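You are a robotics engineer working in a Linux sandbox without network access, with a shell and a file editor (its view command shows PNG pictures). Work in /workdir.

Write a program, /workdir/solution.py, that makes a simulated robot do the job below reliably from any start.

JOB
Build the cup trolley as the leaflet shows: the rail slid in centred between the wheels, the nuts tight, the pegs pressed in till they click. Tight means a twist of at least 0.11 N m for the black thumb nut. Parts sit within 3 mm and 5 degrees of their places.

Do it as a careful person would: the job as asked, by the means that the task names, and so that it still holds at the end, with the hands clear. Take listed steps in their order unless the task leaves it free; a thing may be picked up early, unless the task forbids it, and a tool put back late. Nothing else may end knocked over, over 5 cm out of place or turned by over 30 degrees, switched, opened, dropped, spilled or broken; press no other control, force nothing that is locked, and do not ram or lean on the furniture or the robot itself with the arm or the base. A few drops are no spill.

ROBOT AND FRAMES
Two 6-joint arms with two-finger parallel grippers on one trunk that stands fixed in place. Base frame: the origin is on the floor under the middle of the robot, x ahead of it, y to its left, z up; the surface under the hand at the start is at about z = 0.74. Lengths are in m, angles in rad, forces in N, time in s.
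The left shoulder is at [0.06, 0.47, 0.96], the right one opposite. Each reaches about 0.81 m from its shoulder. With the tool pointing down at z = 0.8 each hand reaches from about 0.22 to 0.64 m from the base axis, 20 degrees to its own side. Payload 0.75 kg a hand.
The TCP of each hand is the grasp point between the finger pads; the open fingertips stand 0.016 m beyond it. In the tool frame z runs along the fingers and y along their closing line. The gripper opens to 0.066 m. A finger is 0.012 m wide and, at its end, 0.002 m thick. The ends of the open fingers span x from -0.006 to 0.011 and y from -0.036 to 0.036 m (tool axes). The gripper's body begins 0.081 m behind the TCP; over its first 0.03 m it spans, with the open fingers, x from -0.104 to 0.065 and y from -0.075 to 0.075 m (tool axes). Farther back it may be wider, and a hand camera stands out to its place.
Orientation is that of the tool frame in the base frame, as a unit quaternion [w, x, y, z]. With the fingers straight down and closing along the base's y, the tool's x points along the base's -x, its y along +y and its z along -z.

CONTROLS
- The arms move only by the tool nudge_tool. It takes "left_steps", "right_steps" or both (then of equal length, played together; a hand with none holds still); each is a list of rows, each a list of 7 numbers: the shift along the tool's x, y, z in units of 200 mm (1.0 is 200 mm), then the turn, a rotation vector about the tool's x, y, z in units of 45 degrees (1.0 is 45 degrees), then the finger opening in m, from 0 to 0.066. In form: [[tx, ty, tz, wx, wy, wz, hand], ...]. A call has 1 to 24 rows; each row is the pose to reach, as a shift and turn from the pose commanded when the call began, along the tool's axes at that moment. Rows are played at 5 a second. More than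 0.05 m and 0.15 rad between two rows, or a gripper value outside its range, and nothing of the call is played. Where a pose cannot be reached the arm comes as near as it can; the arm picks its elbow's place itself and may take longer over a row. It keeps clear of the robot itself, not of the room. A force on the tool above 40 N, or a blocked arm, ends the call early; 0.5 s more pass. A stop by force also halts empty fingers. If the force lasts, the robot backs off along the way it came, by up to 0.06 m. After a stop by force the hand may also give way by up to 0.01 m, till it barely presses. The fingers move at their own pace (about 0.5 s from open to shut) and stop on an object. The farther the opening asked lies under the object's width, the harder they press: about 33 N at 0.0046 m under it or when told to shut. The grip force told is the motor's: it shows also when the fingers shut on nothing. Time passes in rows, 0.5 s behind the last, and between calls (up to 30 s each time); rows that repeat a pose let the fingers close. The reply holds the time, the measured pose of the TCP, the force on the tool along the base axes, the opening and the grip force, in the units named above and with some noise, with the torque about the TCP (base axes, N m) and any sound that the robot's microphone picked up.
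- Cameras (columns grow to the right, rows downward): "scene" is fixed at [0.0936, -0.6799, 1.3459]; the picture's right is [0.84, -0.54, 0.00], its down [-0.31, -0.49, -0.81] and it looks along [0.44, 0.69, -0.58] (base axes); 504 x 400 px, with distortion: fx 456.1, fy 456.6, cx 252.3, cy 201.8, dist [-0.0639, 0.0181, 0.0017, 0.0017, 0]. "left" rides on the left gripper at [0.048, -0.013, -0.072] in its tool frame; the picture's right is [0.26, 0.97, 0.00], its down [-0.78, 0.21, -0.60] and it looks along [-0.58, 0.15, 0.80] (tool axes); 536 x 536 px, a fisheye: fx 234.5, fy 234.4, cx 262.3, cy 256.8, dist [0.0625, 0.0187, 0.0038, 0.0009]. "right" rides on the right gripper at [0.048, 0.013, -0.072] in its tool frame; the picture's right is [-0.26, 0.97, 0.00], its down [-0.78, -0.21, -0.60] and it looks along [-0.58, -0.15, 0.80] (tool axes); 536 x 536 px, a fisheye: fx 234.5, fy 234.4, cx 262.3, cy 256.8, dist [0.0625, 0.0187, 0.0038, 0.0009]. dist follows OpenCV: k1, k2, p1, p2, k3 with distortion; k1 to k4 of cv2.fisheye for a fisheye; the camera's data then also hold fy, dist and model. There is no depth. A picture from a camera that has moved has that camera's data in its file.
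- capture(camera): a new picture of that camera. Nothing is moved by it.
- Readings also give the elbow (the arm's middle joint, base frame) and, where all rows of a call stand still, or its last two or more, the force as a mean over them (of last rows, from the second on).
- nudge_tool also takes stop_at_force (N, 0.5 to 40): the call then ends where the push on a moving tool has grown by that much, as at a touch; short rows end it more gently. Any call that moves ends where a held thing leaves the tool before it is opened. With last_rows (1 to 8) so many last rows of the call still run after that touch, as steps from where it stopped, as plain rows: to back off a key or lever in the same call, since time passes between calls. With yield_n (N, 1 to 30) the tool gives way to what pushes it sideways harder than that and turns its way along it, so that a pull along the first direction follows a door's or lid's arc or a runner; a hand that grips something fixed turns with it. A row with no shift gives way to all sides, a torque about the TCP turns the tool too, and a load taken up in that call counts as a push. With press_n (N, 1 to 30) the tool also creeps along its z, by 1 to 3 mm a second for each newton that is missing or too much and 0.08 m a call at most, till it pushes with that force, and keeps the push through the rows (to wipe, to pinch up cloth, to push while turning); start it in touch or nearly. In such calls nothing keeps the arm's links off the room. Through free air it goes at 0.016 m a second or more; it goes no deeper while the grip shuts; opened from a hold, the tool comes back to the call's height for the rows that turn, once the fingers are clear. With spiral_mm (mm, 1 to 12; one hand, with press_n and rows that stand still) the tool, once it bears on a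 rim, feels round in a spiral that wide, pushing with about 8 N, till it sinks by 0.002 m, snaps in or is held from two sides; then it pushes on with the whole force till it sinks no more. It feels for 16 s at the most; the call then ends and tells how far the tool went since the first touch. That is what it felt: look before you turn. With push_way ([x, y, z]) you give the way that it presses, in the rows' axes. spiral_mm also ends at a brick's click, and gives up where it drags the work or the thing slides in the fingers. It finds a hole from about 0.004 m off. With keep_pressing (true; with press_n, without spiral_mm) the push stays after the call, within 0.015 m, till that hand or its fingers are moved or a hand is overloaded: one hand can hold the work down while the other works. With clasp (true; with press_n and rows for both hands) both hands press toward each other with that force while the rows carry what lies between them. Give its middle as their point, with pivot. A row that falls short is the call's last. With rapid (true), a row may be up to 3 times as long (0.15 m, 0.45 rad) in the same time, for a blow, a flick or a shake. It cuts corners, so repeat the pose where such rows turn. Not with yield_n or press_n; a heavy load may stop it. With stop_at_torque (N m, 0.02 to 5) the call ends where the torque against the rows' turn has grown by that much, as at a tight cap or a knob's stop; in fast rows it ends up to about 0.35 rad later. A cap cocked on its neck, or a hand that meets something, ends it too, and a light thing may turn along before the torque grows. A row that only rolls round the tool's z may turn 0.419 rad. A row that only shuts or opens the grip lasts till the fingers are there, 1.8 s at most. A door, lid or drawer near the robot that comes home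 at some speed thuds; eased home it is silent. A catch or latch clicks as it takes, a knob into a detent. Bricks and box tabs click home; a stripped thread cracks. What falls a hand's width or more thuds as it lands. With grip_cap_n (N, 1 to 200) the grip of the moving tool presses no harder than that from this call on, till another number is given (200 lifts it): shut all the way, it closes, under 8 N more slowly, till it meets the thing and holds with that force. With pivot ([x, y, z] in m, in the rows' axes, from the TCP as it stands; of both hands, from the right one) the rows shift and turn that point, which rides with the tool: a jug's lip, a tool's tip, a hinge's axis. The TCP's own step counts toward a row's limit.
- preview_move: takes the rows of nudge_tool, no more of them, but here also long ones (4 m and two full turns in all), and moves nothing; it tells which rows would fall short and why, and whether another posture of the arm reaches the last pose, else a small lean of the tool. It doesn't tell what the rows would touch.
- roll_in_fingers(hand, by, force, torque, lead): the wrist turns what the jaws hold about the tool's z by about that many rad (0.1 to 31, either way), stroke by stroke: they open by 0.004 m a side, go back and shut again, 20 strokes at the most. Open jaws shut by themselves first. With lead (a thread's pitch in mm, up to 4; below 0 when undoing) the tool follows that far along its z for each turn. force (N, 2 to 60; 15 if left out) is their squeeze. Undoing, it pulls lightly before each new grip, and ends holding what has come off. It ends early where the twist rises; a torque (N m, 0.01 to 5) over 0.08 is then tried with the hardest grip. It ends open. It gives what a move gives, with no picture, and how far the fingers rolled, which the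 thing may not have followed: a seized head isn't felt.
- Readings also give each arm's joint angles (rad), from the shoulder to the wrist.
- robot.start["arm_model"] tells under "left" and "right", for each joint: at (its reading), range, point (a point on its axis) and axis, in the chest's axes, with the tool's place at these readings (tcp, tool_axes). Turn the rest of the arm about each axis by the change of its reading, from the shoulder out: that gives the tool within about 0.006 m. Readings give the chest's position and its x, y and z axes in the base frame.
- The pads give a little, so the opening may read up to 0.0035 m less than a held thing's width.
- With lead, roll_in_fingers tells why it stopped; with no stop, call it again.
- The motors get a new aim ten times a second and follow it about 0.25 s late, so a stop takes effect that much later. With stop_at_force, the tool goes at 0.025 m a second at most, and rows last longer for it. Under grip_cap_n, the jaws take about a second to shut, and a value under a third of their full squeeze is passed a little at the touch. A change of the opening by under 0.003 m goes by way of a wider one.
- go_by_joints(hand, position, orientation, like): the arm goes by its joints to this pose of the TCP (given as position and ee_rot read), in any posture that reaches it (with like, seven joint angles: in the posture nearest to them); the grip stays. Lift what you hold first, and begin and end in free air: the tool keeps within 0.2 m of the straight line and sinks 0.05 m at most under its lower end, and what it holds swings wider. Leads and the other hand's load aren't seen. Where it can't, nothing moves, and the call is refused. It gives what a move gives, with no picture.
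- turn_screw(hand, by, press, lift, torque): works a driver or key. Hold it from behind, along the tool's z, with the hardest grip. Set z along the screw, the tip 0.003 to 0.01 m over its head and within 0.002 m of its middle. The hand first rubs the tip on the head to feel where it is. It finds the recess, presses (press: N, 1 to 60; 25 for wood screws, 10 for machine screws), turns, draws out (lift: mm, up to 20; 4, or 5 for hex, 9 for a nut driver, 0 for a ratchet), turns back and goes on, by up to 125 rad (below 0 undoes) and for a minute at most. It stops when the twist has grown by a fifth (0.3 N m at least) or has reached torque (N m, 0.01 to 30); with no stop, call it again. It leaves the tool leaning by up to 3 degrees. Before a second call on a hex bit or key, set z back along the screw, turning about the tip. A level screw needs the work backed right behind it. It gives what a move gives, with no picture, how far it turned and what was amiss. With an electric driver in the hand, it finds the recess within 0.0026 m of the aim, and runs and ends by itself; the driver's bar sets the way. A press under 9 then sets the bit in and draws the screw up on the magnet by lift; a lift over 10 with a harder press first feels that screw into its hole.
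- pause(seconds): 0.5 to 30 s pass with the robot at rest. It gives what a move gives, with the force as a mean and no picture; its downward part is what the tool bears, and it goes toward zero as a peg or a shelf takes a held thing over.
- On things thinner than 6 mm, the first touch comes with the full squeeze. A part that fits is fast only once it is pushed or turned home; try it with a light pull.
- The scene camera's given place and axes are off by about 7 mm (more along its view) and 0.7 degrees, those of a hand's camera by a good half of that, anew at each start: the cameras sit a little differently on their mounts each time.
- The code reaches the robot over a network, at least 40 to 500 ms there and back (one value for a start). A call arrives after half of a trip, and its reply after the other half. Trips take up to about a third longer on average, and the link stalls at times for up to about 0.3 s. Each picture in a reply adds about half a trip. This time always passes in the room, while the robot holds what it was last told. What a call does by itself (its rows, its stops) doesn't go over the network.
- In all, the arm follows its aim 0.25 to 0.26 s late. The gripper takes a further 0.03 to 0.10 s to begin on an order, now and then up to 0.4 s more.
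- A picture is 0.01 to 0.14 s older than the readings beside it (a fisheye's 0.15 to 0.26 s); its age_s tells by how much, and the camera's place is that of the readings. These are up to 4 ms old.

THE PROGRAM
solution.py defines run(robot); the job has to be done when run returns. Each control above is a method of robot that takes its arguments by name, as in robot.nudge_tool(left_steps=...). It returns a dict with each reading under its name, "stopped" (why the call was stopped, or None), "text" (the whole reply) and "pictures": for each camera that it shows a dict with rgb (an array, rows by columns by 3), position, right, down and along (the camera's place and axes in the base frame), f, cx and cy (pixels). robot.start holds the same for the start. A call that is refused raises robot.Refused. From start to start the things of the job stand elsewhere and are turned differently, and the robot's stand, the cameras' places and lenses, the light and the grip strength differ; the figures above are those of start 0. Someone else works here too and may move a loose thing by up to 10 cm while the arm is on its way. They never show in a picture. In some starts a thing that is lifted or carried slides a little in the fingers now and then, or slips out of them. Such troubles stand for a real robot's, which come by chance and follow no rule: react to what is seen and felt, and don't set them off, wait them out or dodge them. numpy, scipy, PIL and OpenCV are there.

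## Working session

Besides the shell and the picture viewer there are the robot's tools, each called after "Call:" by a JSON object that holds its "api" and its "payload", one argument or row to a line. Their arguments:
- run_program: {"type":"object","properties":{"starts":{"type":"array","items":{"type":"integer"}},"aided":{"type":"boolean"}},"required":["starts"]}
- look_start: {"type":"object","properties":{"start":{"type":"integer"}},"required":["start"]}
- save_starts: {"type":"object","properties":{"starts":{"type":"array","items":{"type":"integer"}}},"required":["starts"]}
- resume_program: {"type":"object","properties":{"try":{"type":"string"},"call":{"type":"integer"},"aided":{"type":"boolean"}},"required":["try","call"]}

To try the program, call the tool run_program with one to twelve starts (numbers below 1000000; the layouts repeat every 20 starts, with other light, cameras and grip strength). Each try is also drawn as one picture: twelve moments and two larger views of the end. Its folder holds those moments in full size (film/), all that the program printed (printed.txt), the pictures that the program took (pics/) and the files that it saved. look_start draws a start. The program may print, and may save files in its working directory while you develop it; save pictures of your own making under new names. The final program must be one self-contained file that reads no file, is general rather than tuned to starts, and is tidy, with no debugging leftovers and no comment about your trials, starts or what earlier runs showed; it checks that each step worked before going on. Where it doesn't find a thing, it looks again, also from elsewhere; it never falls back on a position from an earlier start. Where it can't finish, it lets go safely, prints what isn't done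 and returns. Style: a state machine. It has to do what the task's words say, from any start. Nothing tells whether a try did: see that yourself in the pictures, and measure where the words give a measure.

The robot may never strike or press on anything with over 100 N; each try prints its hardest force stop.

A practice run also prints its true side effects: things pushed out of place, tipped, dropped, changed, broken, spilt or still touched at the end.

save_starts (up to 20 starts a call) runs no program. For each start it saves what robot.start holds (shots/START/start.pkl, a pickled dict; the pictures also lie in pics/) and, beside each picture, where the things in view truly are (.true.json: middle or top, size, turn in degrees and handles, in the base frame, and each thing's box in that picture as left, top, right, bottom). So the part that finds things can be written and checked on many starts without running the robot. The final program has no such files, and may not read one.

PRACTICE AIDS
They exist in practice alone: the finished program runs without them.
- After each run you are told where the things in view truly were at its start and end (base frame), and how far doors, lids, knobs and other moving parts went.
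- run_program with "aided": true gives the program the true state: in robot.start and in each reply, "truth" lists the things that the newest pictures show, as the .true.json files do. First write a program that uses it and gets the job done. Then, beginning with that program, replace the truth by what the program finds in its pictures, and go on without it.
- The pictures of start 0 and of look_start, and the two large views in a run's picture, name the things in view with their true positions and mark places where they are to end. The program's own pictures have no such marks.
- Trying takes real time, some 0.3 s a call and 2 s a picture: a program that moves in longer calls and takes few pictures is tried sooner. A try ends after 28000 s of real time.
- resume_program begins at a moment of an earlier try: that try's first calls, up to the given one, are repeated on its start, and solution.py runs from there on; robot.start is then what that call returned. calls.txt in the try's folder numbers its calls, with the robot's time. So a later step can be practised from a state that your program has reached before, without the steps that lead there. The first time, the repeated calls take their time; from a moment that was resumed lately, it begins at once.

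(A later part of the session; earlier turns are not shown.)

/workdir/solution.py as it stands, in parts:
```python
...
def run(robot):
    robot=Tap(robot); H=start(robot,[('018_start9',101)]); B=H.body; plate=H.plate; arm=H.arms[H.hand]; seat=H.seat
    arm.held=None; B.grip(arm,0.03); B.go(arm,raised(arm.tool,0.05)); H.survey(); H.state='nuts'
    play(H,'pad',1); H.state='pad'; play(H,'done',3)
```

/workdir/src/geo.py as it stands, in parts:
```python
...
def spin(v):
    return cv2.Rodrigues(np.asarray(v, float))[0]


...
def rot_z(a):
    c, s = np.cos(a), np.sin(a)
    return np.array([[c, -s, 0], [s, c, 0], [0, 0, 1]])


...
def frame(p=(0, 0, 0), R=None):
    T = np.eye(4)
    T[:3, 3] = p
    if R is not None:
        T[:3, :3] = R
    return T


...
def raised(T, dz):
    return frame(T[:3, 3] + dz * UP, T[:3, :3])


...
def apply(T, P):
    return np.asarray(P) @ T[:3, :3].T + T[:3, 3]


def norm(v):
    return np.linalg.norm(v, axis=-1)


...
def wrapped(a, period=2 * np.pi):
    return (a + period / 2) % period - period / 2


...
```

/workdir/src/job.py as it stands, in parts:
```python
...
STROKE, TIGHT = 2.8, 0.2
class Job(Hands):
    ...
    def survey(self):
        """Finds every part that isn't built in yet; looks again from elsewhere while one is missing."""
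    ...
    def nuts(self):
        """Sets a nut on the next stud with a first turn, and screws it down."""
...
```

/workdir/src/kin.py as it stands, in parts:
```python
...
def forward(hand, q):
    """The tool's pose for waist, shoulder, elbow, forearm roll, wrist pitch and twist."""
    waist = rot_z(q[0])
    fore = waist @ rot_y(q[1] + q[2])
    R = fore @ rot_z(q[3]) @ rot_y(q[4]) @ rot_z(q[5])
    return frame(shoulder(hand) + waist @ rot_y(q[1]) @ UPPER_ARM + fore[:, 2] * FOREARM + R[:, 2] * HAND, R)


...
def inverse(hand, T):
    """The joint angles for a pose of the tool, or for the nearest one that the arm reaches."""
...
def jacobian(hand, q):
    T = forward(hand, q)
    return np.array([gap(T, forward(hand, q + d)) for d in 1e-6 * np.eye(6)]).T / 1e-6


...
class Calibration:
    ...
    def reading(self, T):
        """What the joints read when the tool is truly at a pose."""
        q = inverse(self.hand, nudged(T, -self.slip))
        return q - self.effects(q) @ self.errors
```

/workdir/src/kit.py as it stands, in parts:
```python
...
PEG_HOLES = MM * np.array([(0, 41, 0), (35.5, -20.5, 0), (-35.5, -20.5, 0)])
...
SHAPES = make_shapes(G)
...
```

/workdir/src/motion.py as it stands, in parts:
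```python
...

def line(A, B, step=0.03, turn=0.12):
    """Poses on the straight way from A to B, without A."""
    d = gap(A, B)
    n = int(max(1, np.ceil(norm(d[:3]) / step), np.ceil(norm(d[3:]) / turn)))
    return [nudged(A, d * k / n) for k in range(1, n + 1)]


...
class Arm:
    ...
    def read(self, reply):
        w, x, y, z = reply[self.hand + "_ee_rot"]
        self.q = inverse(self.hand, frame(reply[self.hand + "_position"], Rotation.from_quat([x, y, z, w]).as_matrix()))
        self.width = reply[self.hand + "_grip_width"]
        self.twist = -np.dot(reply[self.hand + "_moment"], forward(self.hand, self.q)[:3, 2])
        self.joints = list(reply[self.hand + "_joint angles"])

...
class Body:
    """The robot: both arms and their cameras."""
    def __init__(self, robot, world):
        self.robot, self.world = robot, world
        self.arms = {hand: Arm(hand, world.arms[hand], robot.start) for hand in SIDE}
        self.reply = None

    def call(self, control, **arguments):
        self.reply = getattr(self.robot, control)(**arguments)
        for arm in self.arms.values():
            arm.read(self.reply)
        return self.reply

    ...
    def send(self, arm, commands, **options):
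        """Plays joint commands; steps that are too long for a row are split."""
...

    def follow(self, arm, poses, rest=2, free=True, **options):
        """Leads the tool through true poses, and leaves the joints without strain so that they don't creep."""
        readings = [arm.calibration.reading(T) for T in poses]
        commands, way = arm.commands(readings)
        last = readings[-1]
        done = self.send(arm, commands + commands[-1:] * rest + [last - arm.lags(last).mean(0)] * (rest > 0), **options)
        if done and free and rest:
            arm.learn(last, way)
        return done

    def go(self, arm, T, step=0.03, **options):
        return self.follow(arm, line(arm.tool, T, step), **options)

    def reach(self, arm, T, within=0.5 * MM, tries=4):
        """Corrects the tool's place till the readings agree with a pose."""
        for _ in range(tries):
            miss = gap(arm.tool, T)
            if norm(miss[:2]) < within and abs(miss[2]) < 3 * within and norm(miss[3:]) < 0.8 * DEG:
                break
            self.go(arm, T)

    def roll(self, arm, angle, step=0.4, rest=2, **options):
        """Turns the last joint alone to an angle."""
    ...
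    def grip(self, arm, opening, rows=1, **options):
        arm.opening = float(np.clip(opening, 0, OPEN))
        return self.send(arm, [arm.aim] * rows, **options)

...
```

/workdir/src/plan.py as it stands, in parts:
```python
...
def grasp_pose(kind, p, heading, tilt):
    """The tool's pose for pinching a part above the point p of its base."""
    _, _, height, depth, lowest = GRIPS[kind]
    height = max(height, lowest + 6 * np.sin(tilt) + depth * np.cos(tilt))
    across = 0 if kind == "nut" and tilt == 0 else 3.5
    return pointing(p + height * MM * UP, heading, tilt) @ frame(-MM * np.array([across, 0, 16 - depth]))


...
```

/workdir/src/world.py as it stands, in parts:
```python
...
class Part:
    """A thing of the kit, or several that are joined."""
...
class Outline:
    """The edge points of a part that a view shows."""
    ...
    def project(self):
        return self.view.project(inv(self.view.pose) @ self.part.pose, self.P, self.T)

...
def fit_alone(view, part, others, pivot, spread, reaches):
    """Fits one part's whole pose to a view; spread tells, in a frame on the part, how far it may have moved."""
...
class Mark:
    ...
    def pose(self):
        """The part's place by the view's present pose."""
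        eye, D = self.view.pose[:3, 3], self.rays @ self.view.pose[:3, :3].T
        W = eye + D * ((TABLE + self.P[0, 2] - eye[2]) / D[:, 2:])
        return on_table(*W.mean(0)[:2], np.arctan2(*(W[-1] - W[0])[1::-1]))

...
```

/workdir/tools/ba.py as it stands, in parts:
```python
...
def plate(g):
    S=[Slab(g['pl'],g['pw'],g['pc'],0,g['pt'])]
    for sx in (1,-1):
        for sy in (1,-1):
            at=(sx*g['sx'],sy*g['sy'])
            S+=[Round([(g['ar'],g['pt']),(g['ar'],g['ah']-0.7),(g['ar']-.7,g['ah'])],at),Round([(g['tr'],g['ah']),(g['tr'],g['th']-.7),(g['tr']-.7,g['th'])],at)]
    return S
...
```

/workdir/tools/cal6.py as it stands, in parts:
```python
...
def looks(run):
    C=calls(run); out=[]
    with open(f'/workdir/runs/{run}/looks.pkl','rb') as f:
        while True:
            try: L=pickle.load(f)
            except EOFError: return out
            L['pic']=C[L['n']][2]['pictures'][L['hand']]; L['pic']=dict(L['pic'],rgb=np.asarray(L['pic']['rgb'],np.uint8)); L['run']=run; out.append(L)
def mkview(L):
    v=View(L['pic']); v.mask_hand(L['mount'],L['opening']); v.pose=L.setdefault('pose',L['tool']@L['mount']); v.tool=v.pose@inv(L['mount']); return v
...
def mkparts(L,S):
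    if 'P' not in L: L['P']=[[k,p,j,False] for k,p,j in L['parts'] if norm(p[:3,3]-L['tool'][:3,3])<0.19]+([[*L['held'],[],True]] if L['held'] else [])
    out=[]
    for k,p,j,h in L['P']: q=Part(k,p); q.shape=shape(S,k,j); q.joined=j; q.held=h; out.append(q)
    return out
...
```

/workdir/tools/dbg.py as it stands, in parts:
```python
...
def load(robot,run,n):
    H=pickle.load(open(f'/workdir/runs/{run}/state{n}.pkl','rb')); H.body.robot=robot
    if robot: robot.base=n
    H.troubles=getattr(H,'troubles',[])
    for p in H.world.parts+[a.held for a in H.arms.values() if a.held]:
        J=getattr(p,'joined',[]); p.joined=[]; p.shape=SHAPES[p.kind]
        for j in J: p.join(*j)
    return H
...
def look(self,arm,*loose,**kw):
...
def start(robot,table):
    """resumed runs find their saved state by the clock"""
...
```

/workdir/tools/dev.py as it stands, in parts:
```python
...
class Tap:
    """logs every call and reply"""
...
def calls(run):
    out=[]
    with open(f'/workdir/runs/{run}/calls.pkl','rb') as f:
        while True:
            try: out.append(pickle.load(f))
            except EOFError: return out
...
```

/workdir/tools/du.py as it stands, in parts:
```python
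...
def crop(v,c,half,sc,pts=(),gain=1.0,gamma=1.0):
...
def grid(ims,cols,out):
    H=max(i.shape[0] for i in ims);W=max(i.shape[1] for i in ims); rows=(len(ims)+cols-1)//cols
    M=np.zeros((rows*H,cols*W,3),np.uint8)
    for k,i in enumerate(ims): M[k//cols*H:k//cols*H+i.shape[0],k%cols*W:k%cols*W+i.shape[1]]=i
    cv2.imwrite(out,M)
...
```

View /workdir/v/a.png

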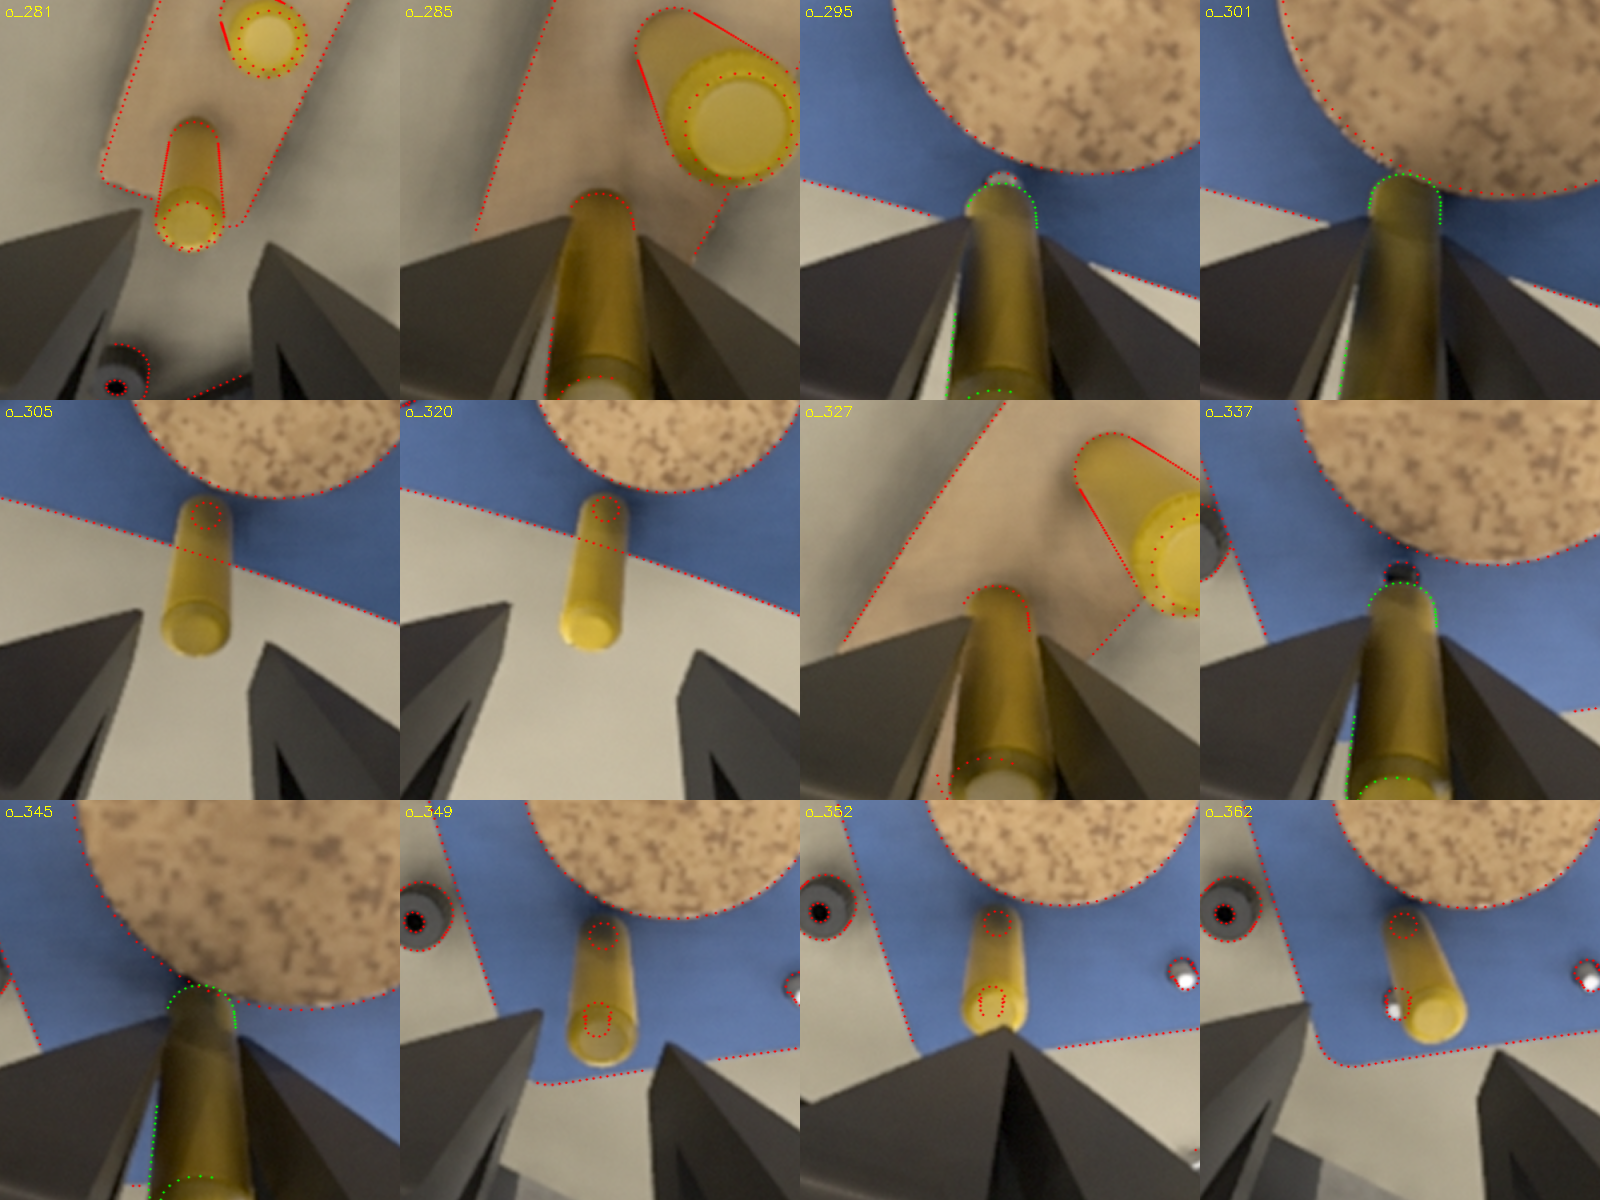

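```bash
cd /workdir
cat > tools/comp.py <<'E'
import sys; sys.path.insert(0,'/workdir/tools')
from dbg import *
np.set_printoptions(precision=2)
def series(run):
    aim={}; out=[]
    for n,(name,kw,r) in enumerate(calls(run)):
        if isinstance(r,str): continue
        if name=='go_by_joints':
            w,x,y,z=kw['orientation']; aim[kw['hand']]=frame(kw['position'],Rotation.from_quat([x,y,z,w]).as_matrix())
        if name in('roll_in_fingers',): aim.pop(kw['hand'],None)
        if name=='nudge_tool':
            for h in SIDE:
                if h+'_steps' in kw and h in aim:
                    if r['stopped']: aim.pop(h); continue
                    row=np.array(kw[h+'_steps'][-1]); aim[h]=aim[h]@frame(row[:3]*0.2,spin(row[3:6]*45*DEG))
                    w,x,y,z=r[h+'_ee_rot']; q=inverse(h,frame(r[h+'_position'],Rotation.from_quat([x,y,z,w]).as_matrix()))
                    tau=jacobian(h,q).T@np.r_[r[h+'_wrist_force'],r[h+'_moment']]
                    out.append(dict(n=n,h=h,q=q,e=wrapped(q-inverse(h,aim[h])),tau=tau,F=np.array(r[h+'_wrist_force'])))
    return out
if __name__=='__main__':
    S=[s for r in sys.argv[1:] for s in series(r)]
    E=np.array([s['e'] for s in S])*1e3; T=np.array([s['tau'] for s in S]); Q=np.array([s['q'] for s in S])
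    for j in range(6):
        A=np.c_[T[:,j],np.ones(len(S)),np.sin(Q[:,1]+0.2),np.sin(Q[:,1]+Q[:,2])]; c=np.linalg.lstsq(A,E[:,j],rcond=None)[0]
        inv_=np.linalg.lstsq(np.c_[E[:,j],A[:,1:]],T[:,j],rcond=None)[0]
        print(j,c,'resid',np.std(E[:,j]-A@c),'inverse slope',1/inv_[0],'sd tau',T[:,j].std(),'sd e',E[:,j].std())
    for s in S:
        if abs(s['F'][2])>7: print(s['n'],s['e']*1e3,s['tau'],s['F'])
E
python3 tools/comp.py 022_start9 021_start9 | cut -c1-170
```

```text
Traceback (most recent call last):
  File "/workdir/tools/comp.py", line 24, in <module>
    A=np.c_[T[:,j],np.ones(len(S)),np.sin(Q[:,1]+0.2),np.sin(Q[:,1]+Q[:,2])]; c=np.linalg.lstsq(A,E[:,j],rcond=None)[0]
            ~^^^^^
IndexError: too many indices for array: array is 1-dimensional, but 2 were indexed
```

```bash
cd /workdir; python3 - <<'E'
s=open('tools/comp.py').read()
s=s.replace("    aim={}; out=[]\n","    aim={}; out=[]\n    if run[:3] in('019','020','021','022'): aim={h:forward(h,a.aim) for h,a in load(None,'018_start9',101).arms.items()}\n")
open('tools/comp.py','w').write(s)
E
python3 tools/comp.py 022_start9 021_start9 | cut -c1-170
```

```text
0 [ 1.98 -1.68  0.89  0.5 ] resid 1.5704456960934805 inverse slope 13.545452910058096 sd tau 0.32853065042688157 sd e 1.7076760366280792
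1 [ 3.42  9.18 13.15  3.97] resid 5.149965228541641 inverse slope 5.372628490265596 sd tau 2.023296079503343 sd e 8.759585138202855
2 [1.15 0.65 3.5  5.16] resid 3.9452181306153955 inverse slope 5.018250258882124 sd tau 1.879572646327078 sd e 4.548271162614631
3 [ 6.11 -0.2  -0.81  0.43] resid 2.149268791430841 inverse slope 44.23468136426895 sd tau 0.14096767924607376 sd e 2.321752212469014
4 [ 1.75  2.82 -3.27 -1.15] resid 3.3663116491853176 inverse slope 10.034178525554717 sd tau 0.885524760340627 sd e 3.7623200152671226
5 [71.27  1.47 -0.33 -2.15] resid 2.9439548315720003 inverse slope 120.63093433319253 sd tau 0.04992646594936194 sd e 4.616017132992102
35 [-0.1  14.58  2.55  2.3  17.75 -9.07] [-0.22 -3.98 -1.83 -0.03  0.44 -0.  ] [-0.6  0.   8.8]
199 [-0.07  9.46  7.45 -1.24  0.8  -0.65] [-0.21 -4.94 -3.59  0.02 -0.82 -0.02] [ 2.7 -4.3  8. ]
213 [ 0.39 10.8  -4.56 -1.62  3.79  3.73] [ 0.06 -4.23 -1.34  0.05  0.63  0.03] [-2.8  4.   8.1]
214 [-0.48 -1.14 -6.72  1.44  0.21  2.47] [-0.12 -7.42 -5.31  0.2  -1.32  0.02] [ 3.4 -4.8 12.2]
215 [  0.96 -13.41  -4.81   3.23  -5.5    1.11] [-0.14 -9.3  -6.27  0.18 -1.44 -0.01] [ 2.9 -4.2 15.3]
216 [  1.64 -25.58  -5.89   3.77  -6.64  -0.37] [ 0.66 -9.09 -3.93  0.37  0.38 -0.02] [-2.5  5.2 16.5]
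242 [ 0.92 12.75  9.6  -1.46  4.42  0.37] [ 0.15 -3.37 -1.8  -0.01  0.29 -0.06] [ 0.7 -0.7  7.3]
243 [ 0.52  4.75  9.33  2.02  9.15 -4.53] [ 0.49 -3.36  0.18  0.13  1.69 -0.03] [-2.9  6.5  9.2]
255 [ 1.07  7.23 -2.38  1.18  2.06 -2.79] [ 0.47 -3.82 -1.43  0.15  0.33  0.02] [-0.9  3.2  7.6]
256 [ 2.52 -6.33 -3.82 -0.02 -1.71  2.66] [-0.02 -7.47 -4.39 -0.14 -0.46 -0.01] [ 0.2 -0.5 13.9]
257 [  2.56 -20.22  -6.55  -2.2   -5.84   4.76] [  0.63 -10.18  -7.79   0.01  -1.79  -0.  ] [ 5.6 -6.7 18.1]
258 [  1.02 -32.29 -10.34  -2.61  -7.14   4.57] [  0.03 -11.82  -7.7   -0.13  -1.15   0.06] [ 2.4 -3.6 21.8]
86 [ 1.61  4.93  0.02  4.81 -4.6   0.25] [-0.04 -7.3  -5.68  0.39 -1.92 -0.  ] [ 5.5 -7.  10.7]
87 [ 3.41 -5.74 -1.05  4.79 -7.09  0.16] [ 1.08 -5.8  -2.66  0.59  0.05  0.01] [-0.4  3.5 10. ]
88 [  4.52 -14.26  -6.53   6.19  -5.79  -0.67] [ 0.64 -8.44 -5.79  0.54 -1.58 -0.02] [ 4.6 -4.  12.9]
112 [-3.56 -1.31 -6.52 -0.87 -4.92 -1.27] [-1.1  -8.57 -7.6  -0.34 -2.99 -0.03] [  6.6 -14.5  11.9]
113 [ -3.56 -13.02  -5.82  -1.49  -5.54  -1.4 ] [-0.64 -5.81 -1.73 -0.22  1.01 -0.  ] [-4.7  5.5 11.3]
```

```bash
cd /workdir; python3 - <<'E'
s=open('src/motion.py').read()
s=s.replace('''def line(A, B''','''GIVE = 1e-3 * np.array([3, 5.6, 2.3, 8, 4.5, 70])  # of each joint, in rad for a N m


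def line(A, B''',1)
s=s.replace('''    def follow(self, arm, poses, rest=2, free=True, **options):
        """Leads the tool through true poses, and leaves the joints without strain so that they don't creep."""
        readings = [arm.calibration.reading(T) for T in poses]
        commands, way = arm.commands(readings)
        last = readings[-1]
        done''','''    def press(self, arm, poses, forces):
        """Leads the tool through true poses while it pushes straight down with a force at each."""
        readings = [arm.calibration.reading(T) for T in poses]
        per_newton = -GIVE * jacobian(arm.hand, readings[-1])[2]
        commands = [command + force * per_newton for command, force in zip(arm.commands(readings)[0], forces)]
        return self.send(arm, commands + commands[-1:])

    def follow(self, arm, poses, rest=2, free=True, **options):
        """Leads the tool through true poses, and leaves the joints without strain so that they don't creep."""
        readings = [arm.calibration.reading(T) for T in poses]
        commands, way = arm.commands(readings)
        last = readings[-1]
        done''')
s=s.replace('''        self.reply = getattr(self.robot, control)(**arguments)
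''','''        self.reply = getattr(self.robot, control)(**arguments)
        self.sounds += [text for text in self.reply["text"].splitlines() if text.startswith("heard")]
''').replace("        self.reply = None\n","        self.reply, self.sounds = None, []\n")
open('src/motion.py','w').write(s)
s=open('tools/dbg.py').read()
s=s.replace("    H.troubles=getattr(H,'troubles',[])\n","    H.troubles=getattr(H,'troubles',[]); H.body.sounds=[]\n")
open('tools/dbg.py','w').write(s)
E
cat > solution.py <<'E'
import sys; sys.path.insert(0,'/workdir/tools')
from dbg import *
def run(robot):
    robot=Tap(robot); H=start(robot,[('018_start9',101)]); B=H.body; plate=H.plate; arm=H.arms[H.hand]; seat=H.seat
    arm.held=None; B.grip(arm,0.03); B.go(arm,raised(arm.tool,0.05)); H.survey(); H.state='nuts'
    def yaws():
        robot.capture(camera='left'); T=robot.truth
        n=[t['yaw'] for t in T if 'nut' in t['name'] and t['centre'][2]>0.78]; p=[t['yaw'] for t in T if 'deck' in t['name']]
        return f'n{n[0] if n else None} p{p[0] if p else None}'
    def screw(arm,seat):
        def at(height,q=-STROKE):
            T = grasp_pose("nut", apply(H.plate.pose, (seat[0, 3], seat[1, 3], height - MM)), 0, 0)
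            return T @ frame(R=rot_z(q - arm.calibration.reading(T)[5]))
        for k in range(6):
            B.grip(arm,0.029); B.roll(arm,-STROKE); v=H.look(arm,H.plate); h=(55.1-0.89*k)*MM
            B.reach(arm,at(h),0.5*MM); B.grip(arm,0)
            if k==4: B.roll(arm,0.5*STROKE+1.0)
            elif k<5: B.roll(arm,STROKE)
            if k==4: B.roll(arm,STROKE)
        hot=0; prev=0
        while arm.aim[5]<2.79 or hot<7:
            if arm.aim[5]>=2.79:
                print('regrip'); B.grip(arm,0.029); B.roll(arm,-STROKE); H.look(arm,H.plate); B.reach(arm,at(50*MM),0.5*MM); B.grip(arm,0)
            B.roll(arm,min(STROKE,arm.aim[5]+(0.12 if hot else 0.4)),rest=0); t0=arm.twist; e0=arm.aim[5]-arm.q[5]
            if t0>0.085 or hot:
                hot+=1; y=yaws(); B.call('pause',seconds=1); print(f'{arm.q[5]/DEG:.0f} {t0:.2f}/{e0*1e3:.0f} -> {arm.twist:.2f}/{(arm.aim[5]-arm.q[5])*1e3:.0f}',y)
                if hot>=12 or t0>0.3: break
        print('undo')
        for k in range(10):
            B.roll(arm,arm.aim[5]-0.06,rest=0); t0=arm.twist; e0=arm.aim[5]-arm.q[5]; print(f'{arm.q[5]/DEG:.0f} {t0:.2f}/{e0*1e3:.0f}',yaws())
        B.grip(arm,0.029,2)
    H.screw_down=screw
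    H.nuts()
E
```

```text
(no output)
```

Call:
{"api": "resume_program", "payload": {
  "try": "018_start9",
  "call": 101,
  "aided": true
}}

```text
start 9: the program ran to its end; ended at 410 s after 141 calls; force stops 0; side effects: none; picture: runs/023_start9/film.png
truly, at the start (base frame, m): black axle plate middle [0.443, -0.059, 0.768], turned 171.0 degrees; aluminium spacer middle [0.416, -0.321, 0.744], turned 73.0 degrees; white rail wheel middle [0.383, -0.221, 0.748], turned -68.0 degrees; aluminium spacer middle [0.275, -0.112, 0.744], turned 45.0 degrees; white rail wheel middle [0.452, -0.148, 0.748], turned -87.0 degrees; aluminium spacer middle [0.408, -0.367, 0.744], turned -99.0 degrees; white rail wheel middle [0.454, -0.213, 0.748], turned -62.0 degrees; aluminium spacer middle [0.564, -0.294, 0.744], turned -67.0 degrees; white rail wheel middle [0.585, -0.199, 0.748], turned -94.0 degrees; slotted aluminium rail middle [0.288, -0.26, 0.75], turned -88.0 degrees; blue trolley deck middle [0.523, 0.141, 0.752], turned -90.0 degrees; cork cup pad middle [0.258, -0.017, 0.748], turned -119.0 degrees; black thumb nut middle [0.395, 0.297, 0.747], turned -99.0 degrees; black thumb nut middle [0.284, 0.081, 0.747], turned -73.0 degrees; black thumb nut middle [0.328, 0.038, 0.747], turned -77.0 degrees; black thumb nut middle [0.328, 0.109, 0.747], turned -141.0 degrees
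truly, at the end (base frame, m): black axle plate middle [0.374, 0.024, 0.768], turned -109.0 degrees; aluminium spacer middle [0.416, -0.321, 0.744], turned 73.0 degrees; white rail wheel middle [0.383, -0.221, 0.748], turned -68.0 degrees; aluminium spacer middle [0.275, -0.112, 0.744], turned 45.0 degrees; white rail wheel middle [0.452, -0.148, 0.748], turned -87.0 degrees; aluminium spacer middle [0.408, -0.367, 0.744], turned -99.0 degrees; white rail wheel middle [0.454, -0.213, 0.748], turned -62.0 degrees; aluminium spacer middle [0.564, -0.294, 0.744], turned -67.0 degrees; white rail wheel middle [0.585, -0.199, 0.748], turned -94.0 degrees; slotted aluminium rail middle [0.288, -0.26, 0.75], turned -88.0 degrees; blue trolley deck middle [0.374, 0.024, 0.79], turned -109.0 degrees; cork cup pad middle [0.258, -0.017, 0.748], turned -119.0 degrees; black thumb nut middle [0.424, 0.203, 0.747], turned -131.0 degrees; black thumb nut middle [0.284, 0.081, 0.747], turned -73.0 degrees; black thumb nut middle [0.368, 0.086, 0.797], turned 74.0 degrees; black thumb nut middle [0.328, 0.109, 0.747], turned -141.0 degrees
resume (1.299999999999983, '018_start9', 101)
 take nut [261.2 138.8] left cost 1.7 tilt 0 head 359
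 L124 l nut 0.99 [ 0.1 -0.2 -0. ]
 L127 l nut 0.76 [-0.1 -1.1  0. ]
 L131 l plate 0.85 [-0.1 -0.8 -0.7] held 0.83 [ 0.3 -0.1 -0.3 -0.  -0.   0. ] w18.7
 L136 l plate 0.81 [0.4 0.4 0.3] held 0.84 [ 0.3 -0.1 -0.4 -0.  -0.   0. ] w18.7
 L141 l plate 0.79 [-0.1 -0.1  0.2]
 L148 l plate 0.80 [-0.4  0.1  0.3]
 L157 l plate 0.78 [-1.3 -0.1  1.1]
 L166 l plate 0.81 [-0.7  0.   0.7]
 L173 l plate 0.79 [-0.4 -0.1  0.3]
 L181 l plate 0.80 [-0.3 -0.2  0. ]
114 0.09/16 -> 0.07/8 n68.0 p-109.0
121 0.08/12 -> 0.05/6 n61.0 p-109.0
128 0.13/14 -> 0.07/8 n54.0 p-109.0
135 0.21/16 -> 0.11/8 n47.0 p-109.0
142 0.17/15 -> 0.05/6 n46.0 p-109.0
149 0.13/13 -> 0.06/7 n46.0 p-109.0
156 0.11/9 -> 0.01/-1 n46.0 p-109.0
160 0.23/22 -> 0.10/12 n45.0 p-109.0
undo
158 -0.19/-17 n45.0 p-109.0
154 -0.16/-16 n47.0 p-109.0
151 -0.19/-21 n50.0 p-109.0
148 -0.17/-19 n54.0 p-109.0
144 -0.08/-8 n57.0 p-109.0
140 -0.14/-12 n60.0 p-109.0
137 -0.10/-14 n64.0 p-109.0
133 -0.05/-0 n68.0 p-109.0
130 -0.09/-14 n71.0 p-109.0
127 -0.08/-14 n74.0 p-109.0
```

```bash
cd /workdir
python3 - <<'E'
import sys; sys.path.insert(0,'/workdir/tools')
from cal6 import *
LL={L['n']+101:L for L in looks('022_start9')}
ims=[]
for n in (305,308,320,349,352,362):
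    L=LL[n]; v=mkview(L); P=[p for p in mkparts(L,SHAPES) if p.kind=='plate'][0]
    D=P.pose@dict(P.joined)['deck']; holes=apply(D,PEG_HOLES); h=holes[norm(holes[:,:2]-L['tool'][:2,3]).argmin()]
    best=[]
    for z in (0,2,4):
      for tx,ty in ((0,0),(6,0),(-6,0),(0,6),(0,-6)):
        S=frame((h[0],h[1],TABLE+35*MM)); piv=raised(S,(15+z)*MM)@frame(R=spin(np.array([tx,ty,0])*DEG)); p=Part('peg',piv@frame((0,0,-15*MM)))
        s=fit_alone(v,p,[P],piv,np.r_[0.3*MM,0.3*MM,2*MM,5*DEG,5*DEG,0.01],(6,4,3,2,2)); best.append((s,gap(raised(S,15*MM),raised(p.pose,0)@frame((0,0,15*MM))),p))
    s,g,p=max(best,key=lambda b:b[0]); print(n,round(s,2),g[:3]/MM,g[3:]/DEG)
    ims.append(crop(v,(265,175),50,3,[Outline(v,p,[P]).project()[0]]))
grid(ims,6,'v/a.png')
E
grep -n "plate.*isn't\|trolley isn't\|isn't where" runs/01[0-5]*/printed.txt | head
```

```text
305 0.89 [-0.1 -0.1  0.9] [3.3 4.4 0. ]
308 0.92 [-0.3 -0.1  0.9] [ 4.9  7.7 -0.2]
320 0.68 [ 0.  -0.5  2. ] [-0.4 -0.5  0. ]
349 0.93 [0.4 0.1 2.3] [ 0.7 -1.2 -0. ]
352 0.98 [0.2 0.  1.5] [ 0.6 -1.   0. ]
362 0.74 [ 0.3 -0.4  0. ] [ 1.9  6.  -0.1]
runs/014_start11/printed.txt:56:    raise Trouble(f"the {part.kind} isn't where it was")
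runs/014_start11/printed.txt:57:hands.Trouble: the spacer isn't where it was
runs/014_start2/printed.txt:73:    raise Trouble(f"the {part.kind} isn't where it was")
runs/014_start2/printed.txt:74:hands.Trouble: the spacer isn't where it was
```

View /workdir/v/a.png

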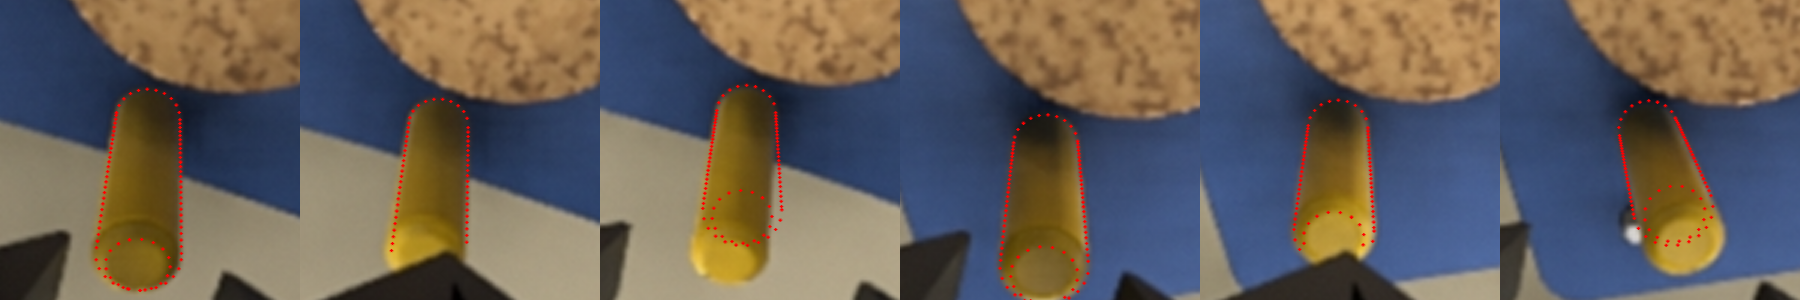

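```bash
cd /workdir; wc -l src/*.py tools/*.py; cat solution.py
```

```text
   128 src/cam.py
   127 src/det.py
   232 src/geo.py
   167 src/hands.py
   431 src/job.py
    80 src/kin.py
    40 src/kit.py
   182 src/motion.py
   223 src/plan.py
   173 src/survey.py
   213 src/world.py
    73 tools/ba.py
    85 tools/ba2.py
    22 tools/beam.py
    43 tools/cal1.py
    17 tools/cal2.py
    26 tools/cal3.py
    36 tools/cal4.py
    21 tools/cal5.py
    53 tools/cal6.py
    13 tools/chroma.py
    29 tools/comp.py
    62 tools/dbg.py
   116 tools/det_old.py
    26 tools/dettest.py
    43 tools/dev.py
    28 tools/du.py
    28 tools/dv.py
    27 tools/fing.py
    63 tools/fing2.py
     9 tools/fr.py
    13 tools/fr2.py
    21 tools/fr3.py
    20 tools/fr4.py
    20 tools/fr5.py
     8 tools/hold1.py
    26 tools/lag.py
    11 tools/lay.py
    21 tools/mont.py
    20 tools/st1.py
     9 tools/st2.py
    31 tools/sv.py
    26 tools/sv2.py
    15 tools/sv3.py
   247 tools/vis_old.py
    10 tools/z1.py
    10 tools/zoom.py
  3324 total
import sys; sys.path.insert(0,'/workdir/tools')
from dbg import *
def run(robot):
    robot=Tap(robot); H=start(robot,[('018_start9',101)]); B=H.body; plate=H.plate; arm=H.arms[H.hand]; seat=H.seat
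    arm.held=None; B.grip(arm,0.03); B.go(arm,raised(arm.tool,0.05)); H.survey(); H.state='nuts'
    def yaws():
        robot.capture(camera='left'); T=robot.truth
        n=[t['yaw'] for t in T if 'nut' in t['name'] and t['centre'][2]>0.78]; p=[t['yaw'] for t in T if 'deck' in t['name']]
        return f'n{n[0] if n else None} p{p[0] if p else None}'
    def screw(arm,seat):
        def at(height,q=-STROKE):
            T = grasp_pose("nut", apply(H.plate.pose, (seat[0, 3], seat[1, 3], height - MM)), 0, 0)
            return T @ frame(R=rot_z(q - arm.calibration.reading(T)[5]))
        for k in range(6):
            B.grip(arm,0.029); B.roll(arm,-STROKE); v=H.look(arm,H.plate); h=(55.1-0.89*k)*MM
            B.reach(arm,at(h),0.5*MM); B.grip(arm,0)
            if k==4: B.roll(arm,0.5*STROKE+1.0)
            elif k<5: B.roll(arm,STROKE)
            if k==4: B.roll(arm,STROKE)
        hot=0; prev=0
        while arm.aim[5]<2.79 or hot<7:
            if arm.aim[5]>=2.79:
                print('regrip'); B.grip(arm,0.029); B.roll(arm,-STROKE); H.look(arm,H.plate); B.reach(arm,at(50*MM),0.5*MM); B.grip(arm,0)
            B.roll(arm,min(STROKE,arm.aim[5]+(0.12 if hot else 0.4)),rest=0); t0=arm.twist; e0=arm.aim[5]-arm.q[5]
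            if t0>0.085 or hot:
                hot+=1; y=yaws(); B.call('pause',seconds=1); print(f'{arm.q[5]/DEG:.0f} {t0:.2f}/{e0*1e3:.0f} -> {arm.twist:.2f}/{(arm.aim[5]-arm.q[5])*1e3:.0f}',y)
                if hot>=12 or t0>0.3: break
        print('undo')
        for k in range(10):
            B.roll(arm,arm.aim[5]-0.06,rest=0); t0=arm.twist; e0=arm.aim[5]-arm.q[5]; print(f'{arm.q[5]/DEG:.0f} {t0:.2f}/{e0*1e3:.0f}',yaws())
        B.grip(arm,0.029,2)
    H.screw_down=screw
    H.nuts()
```

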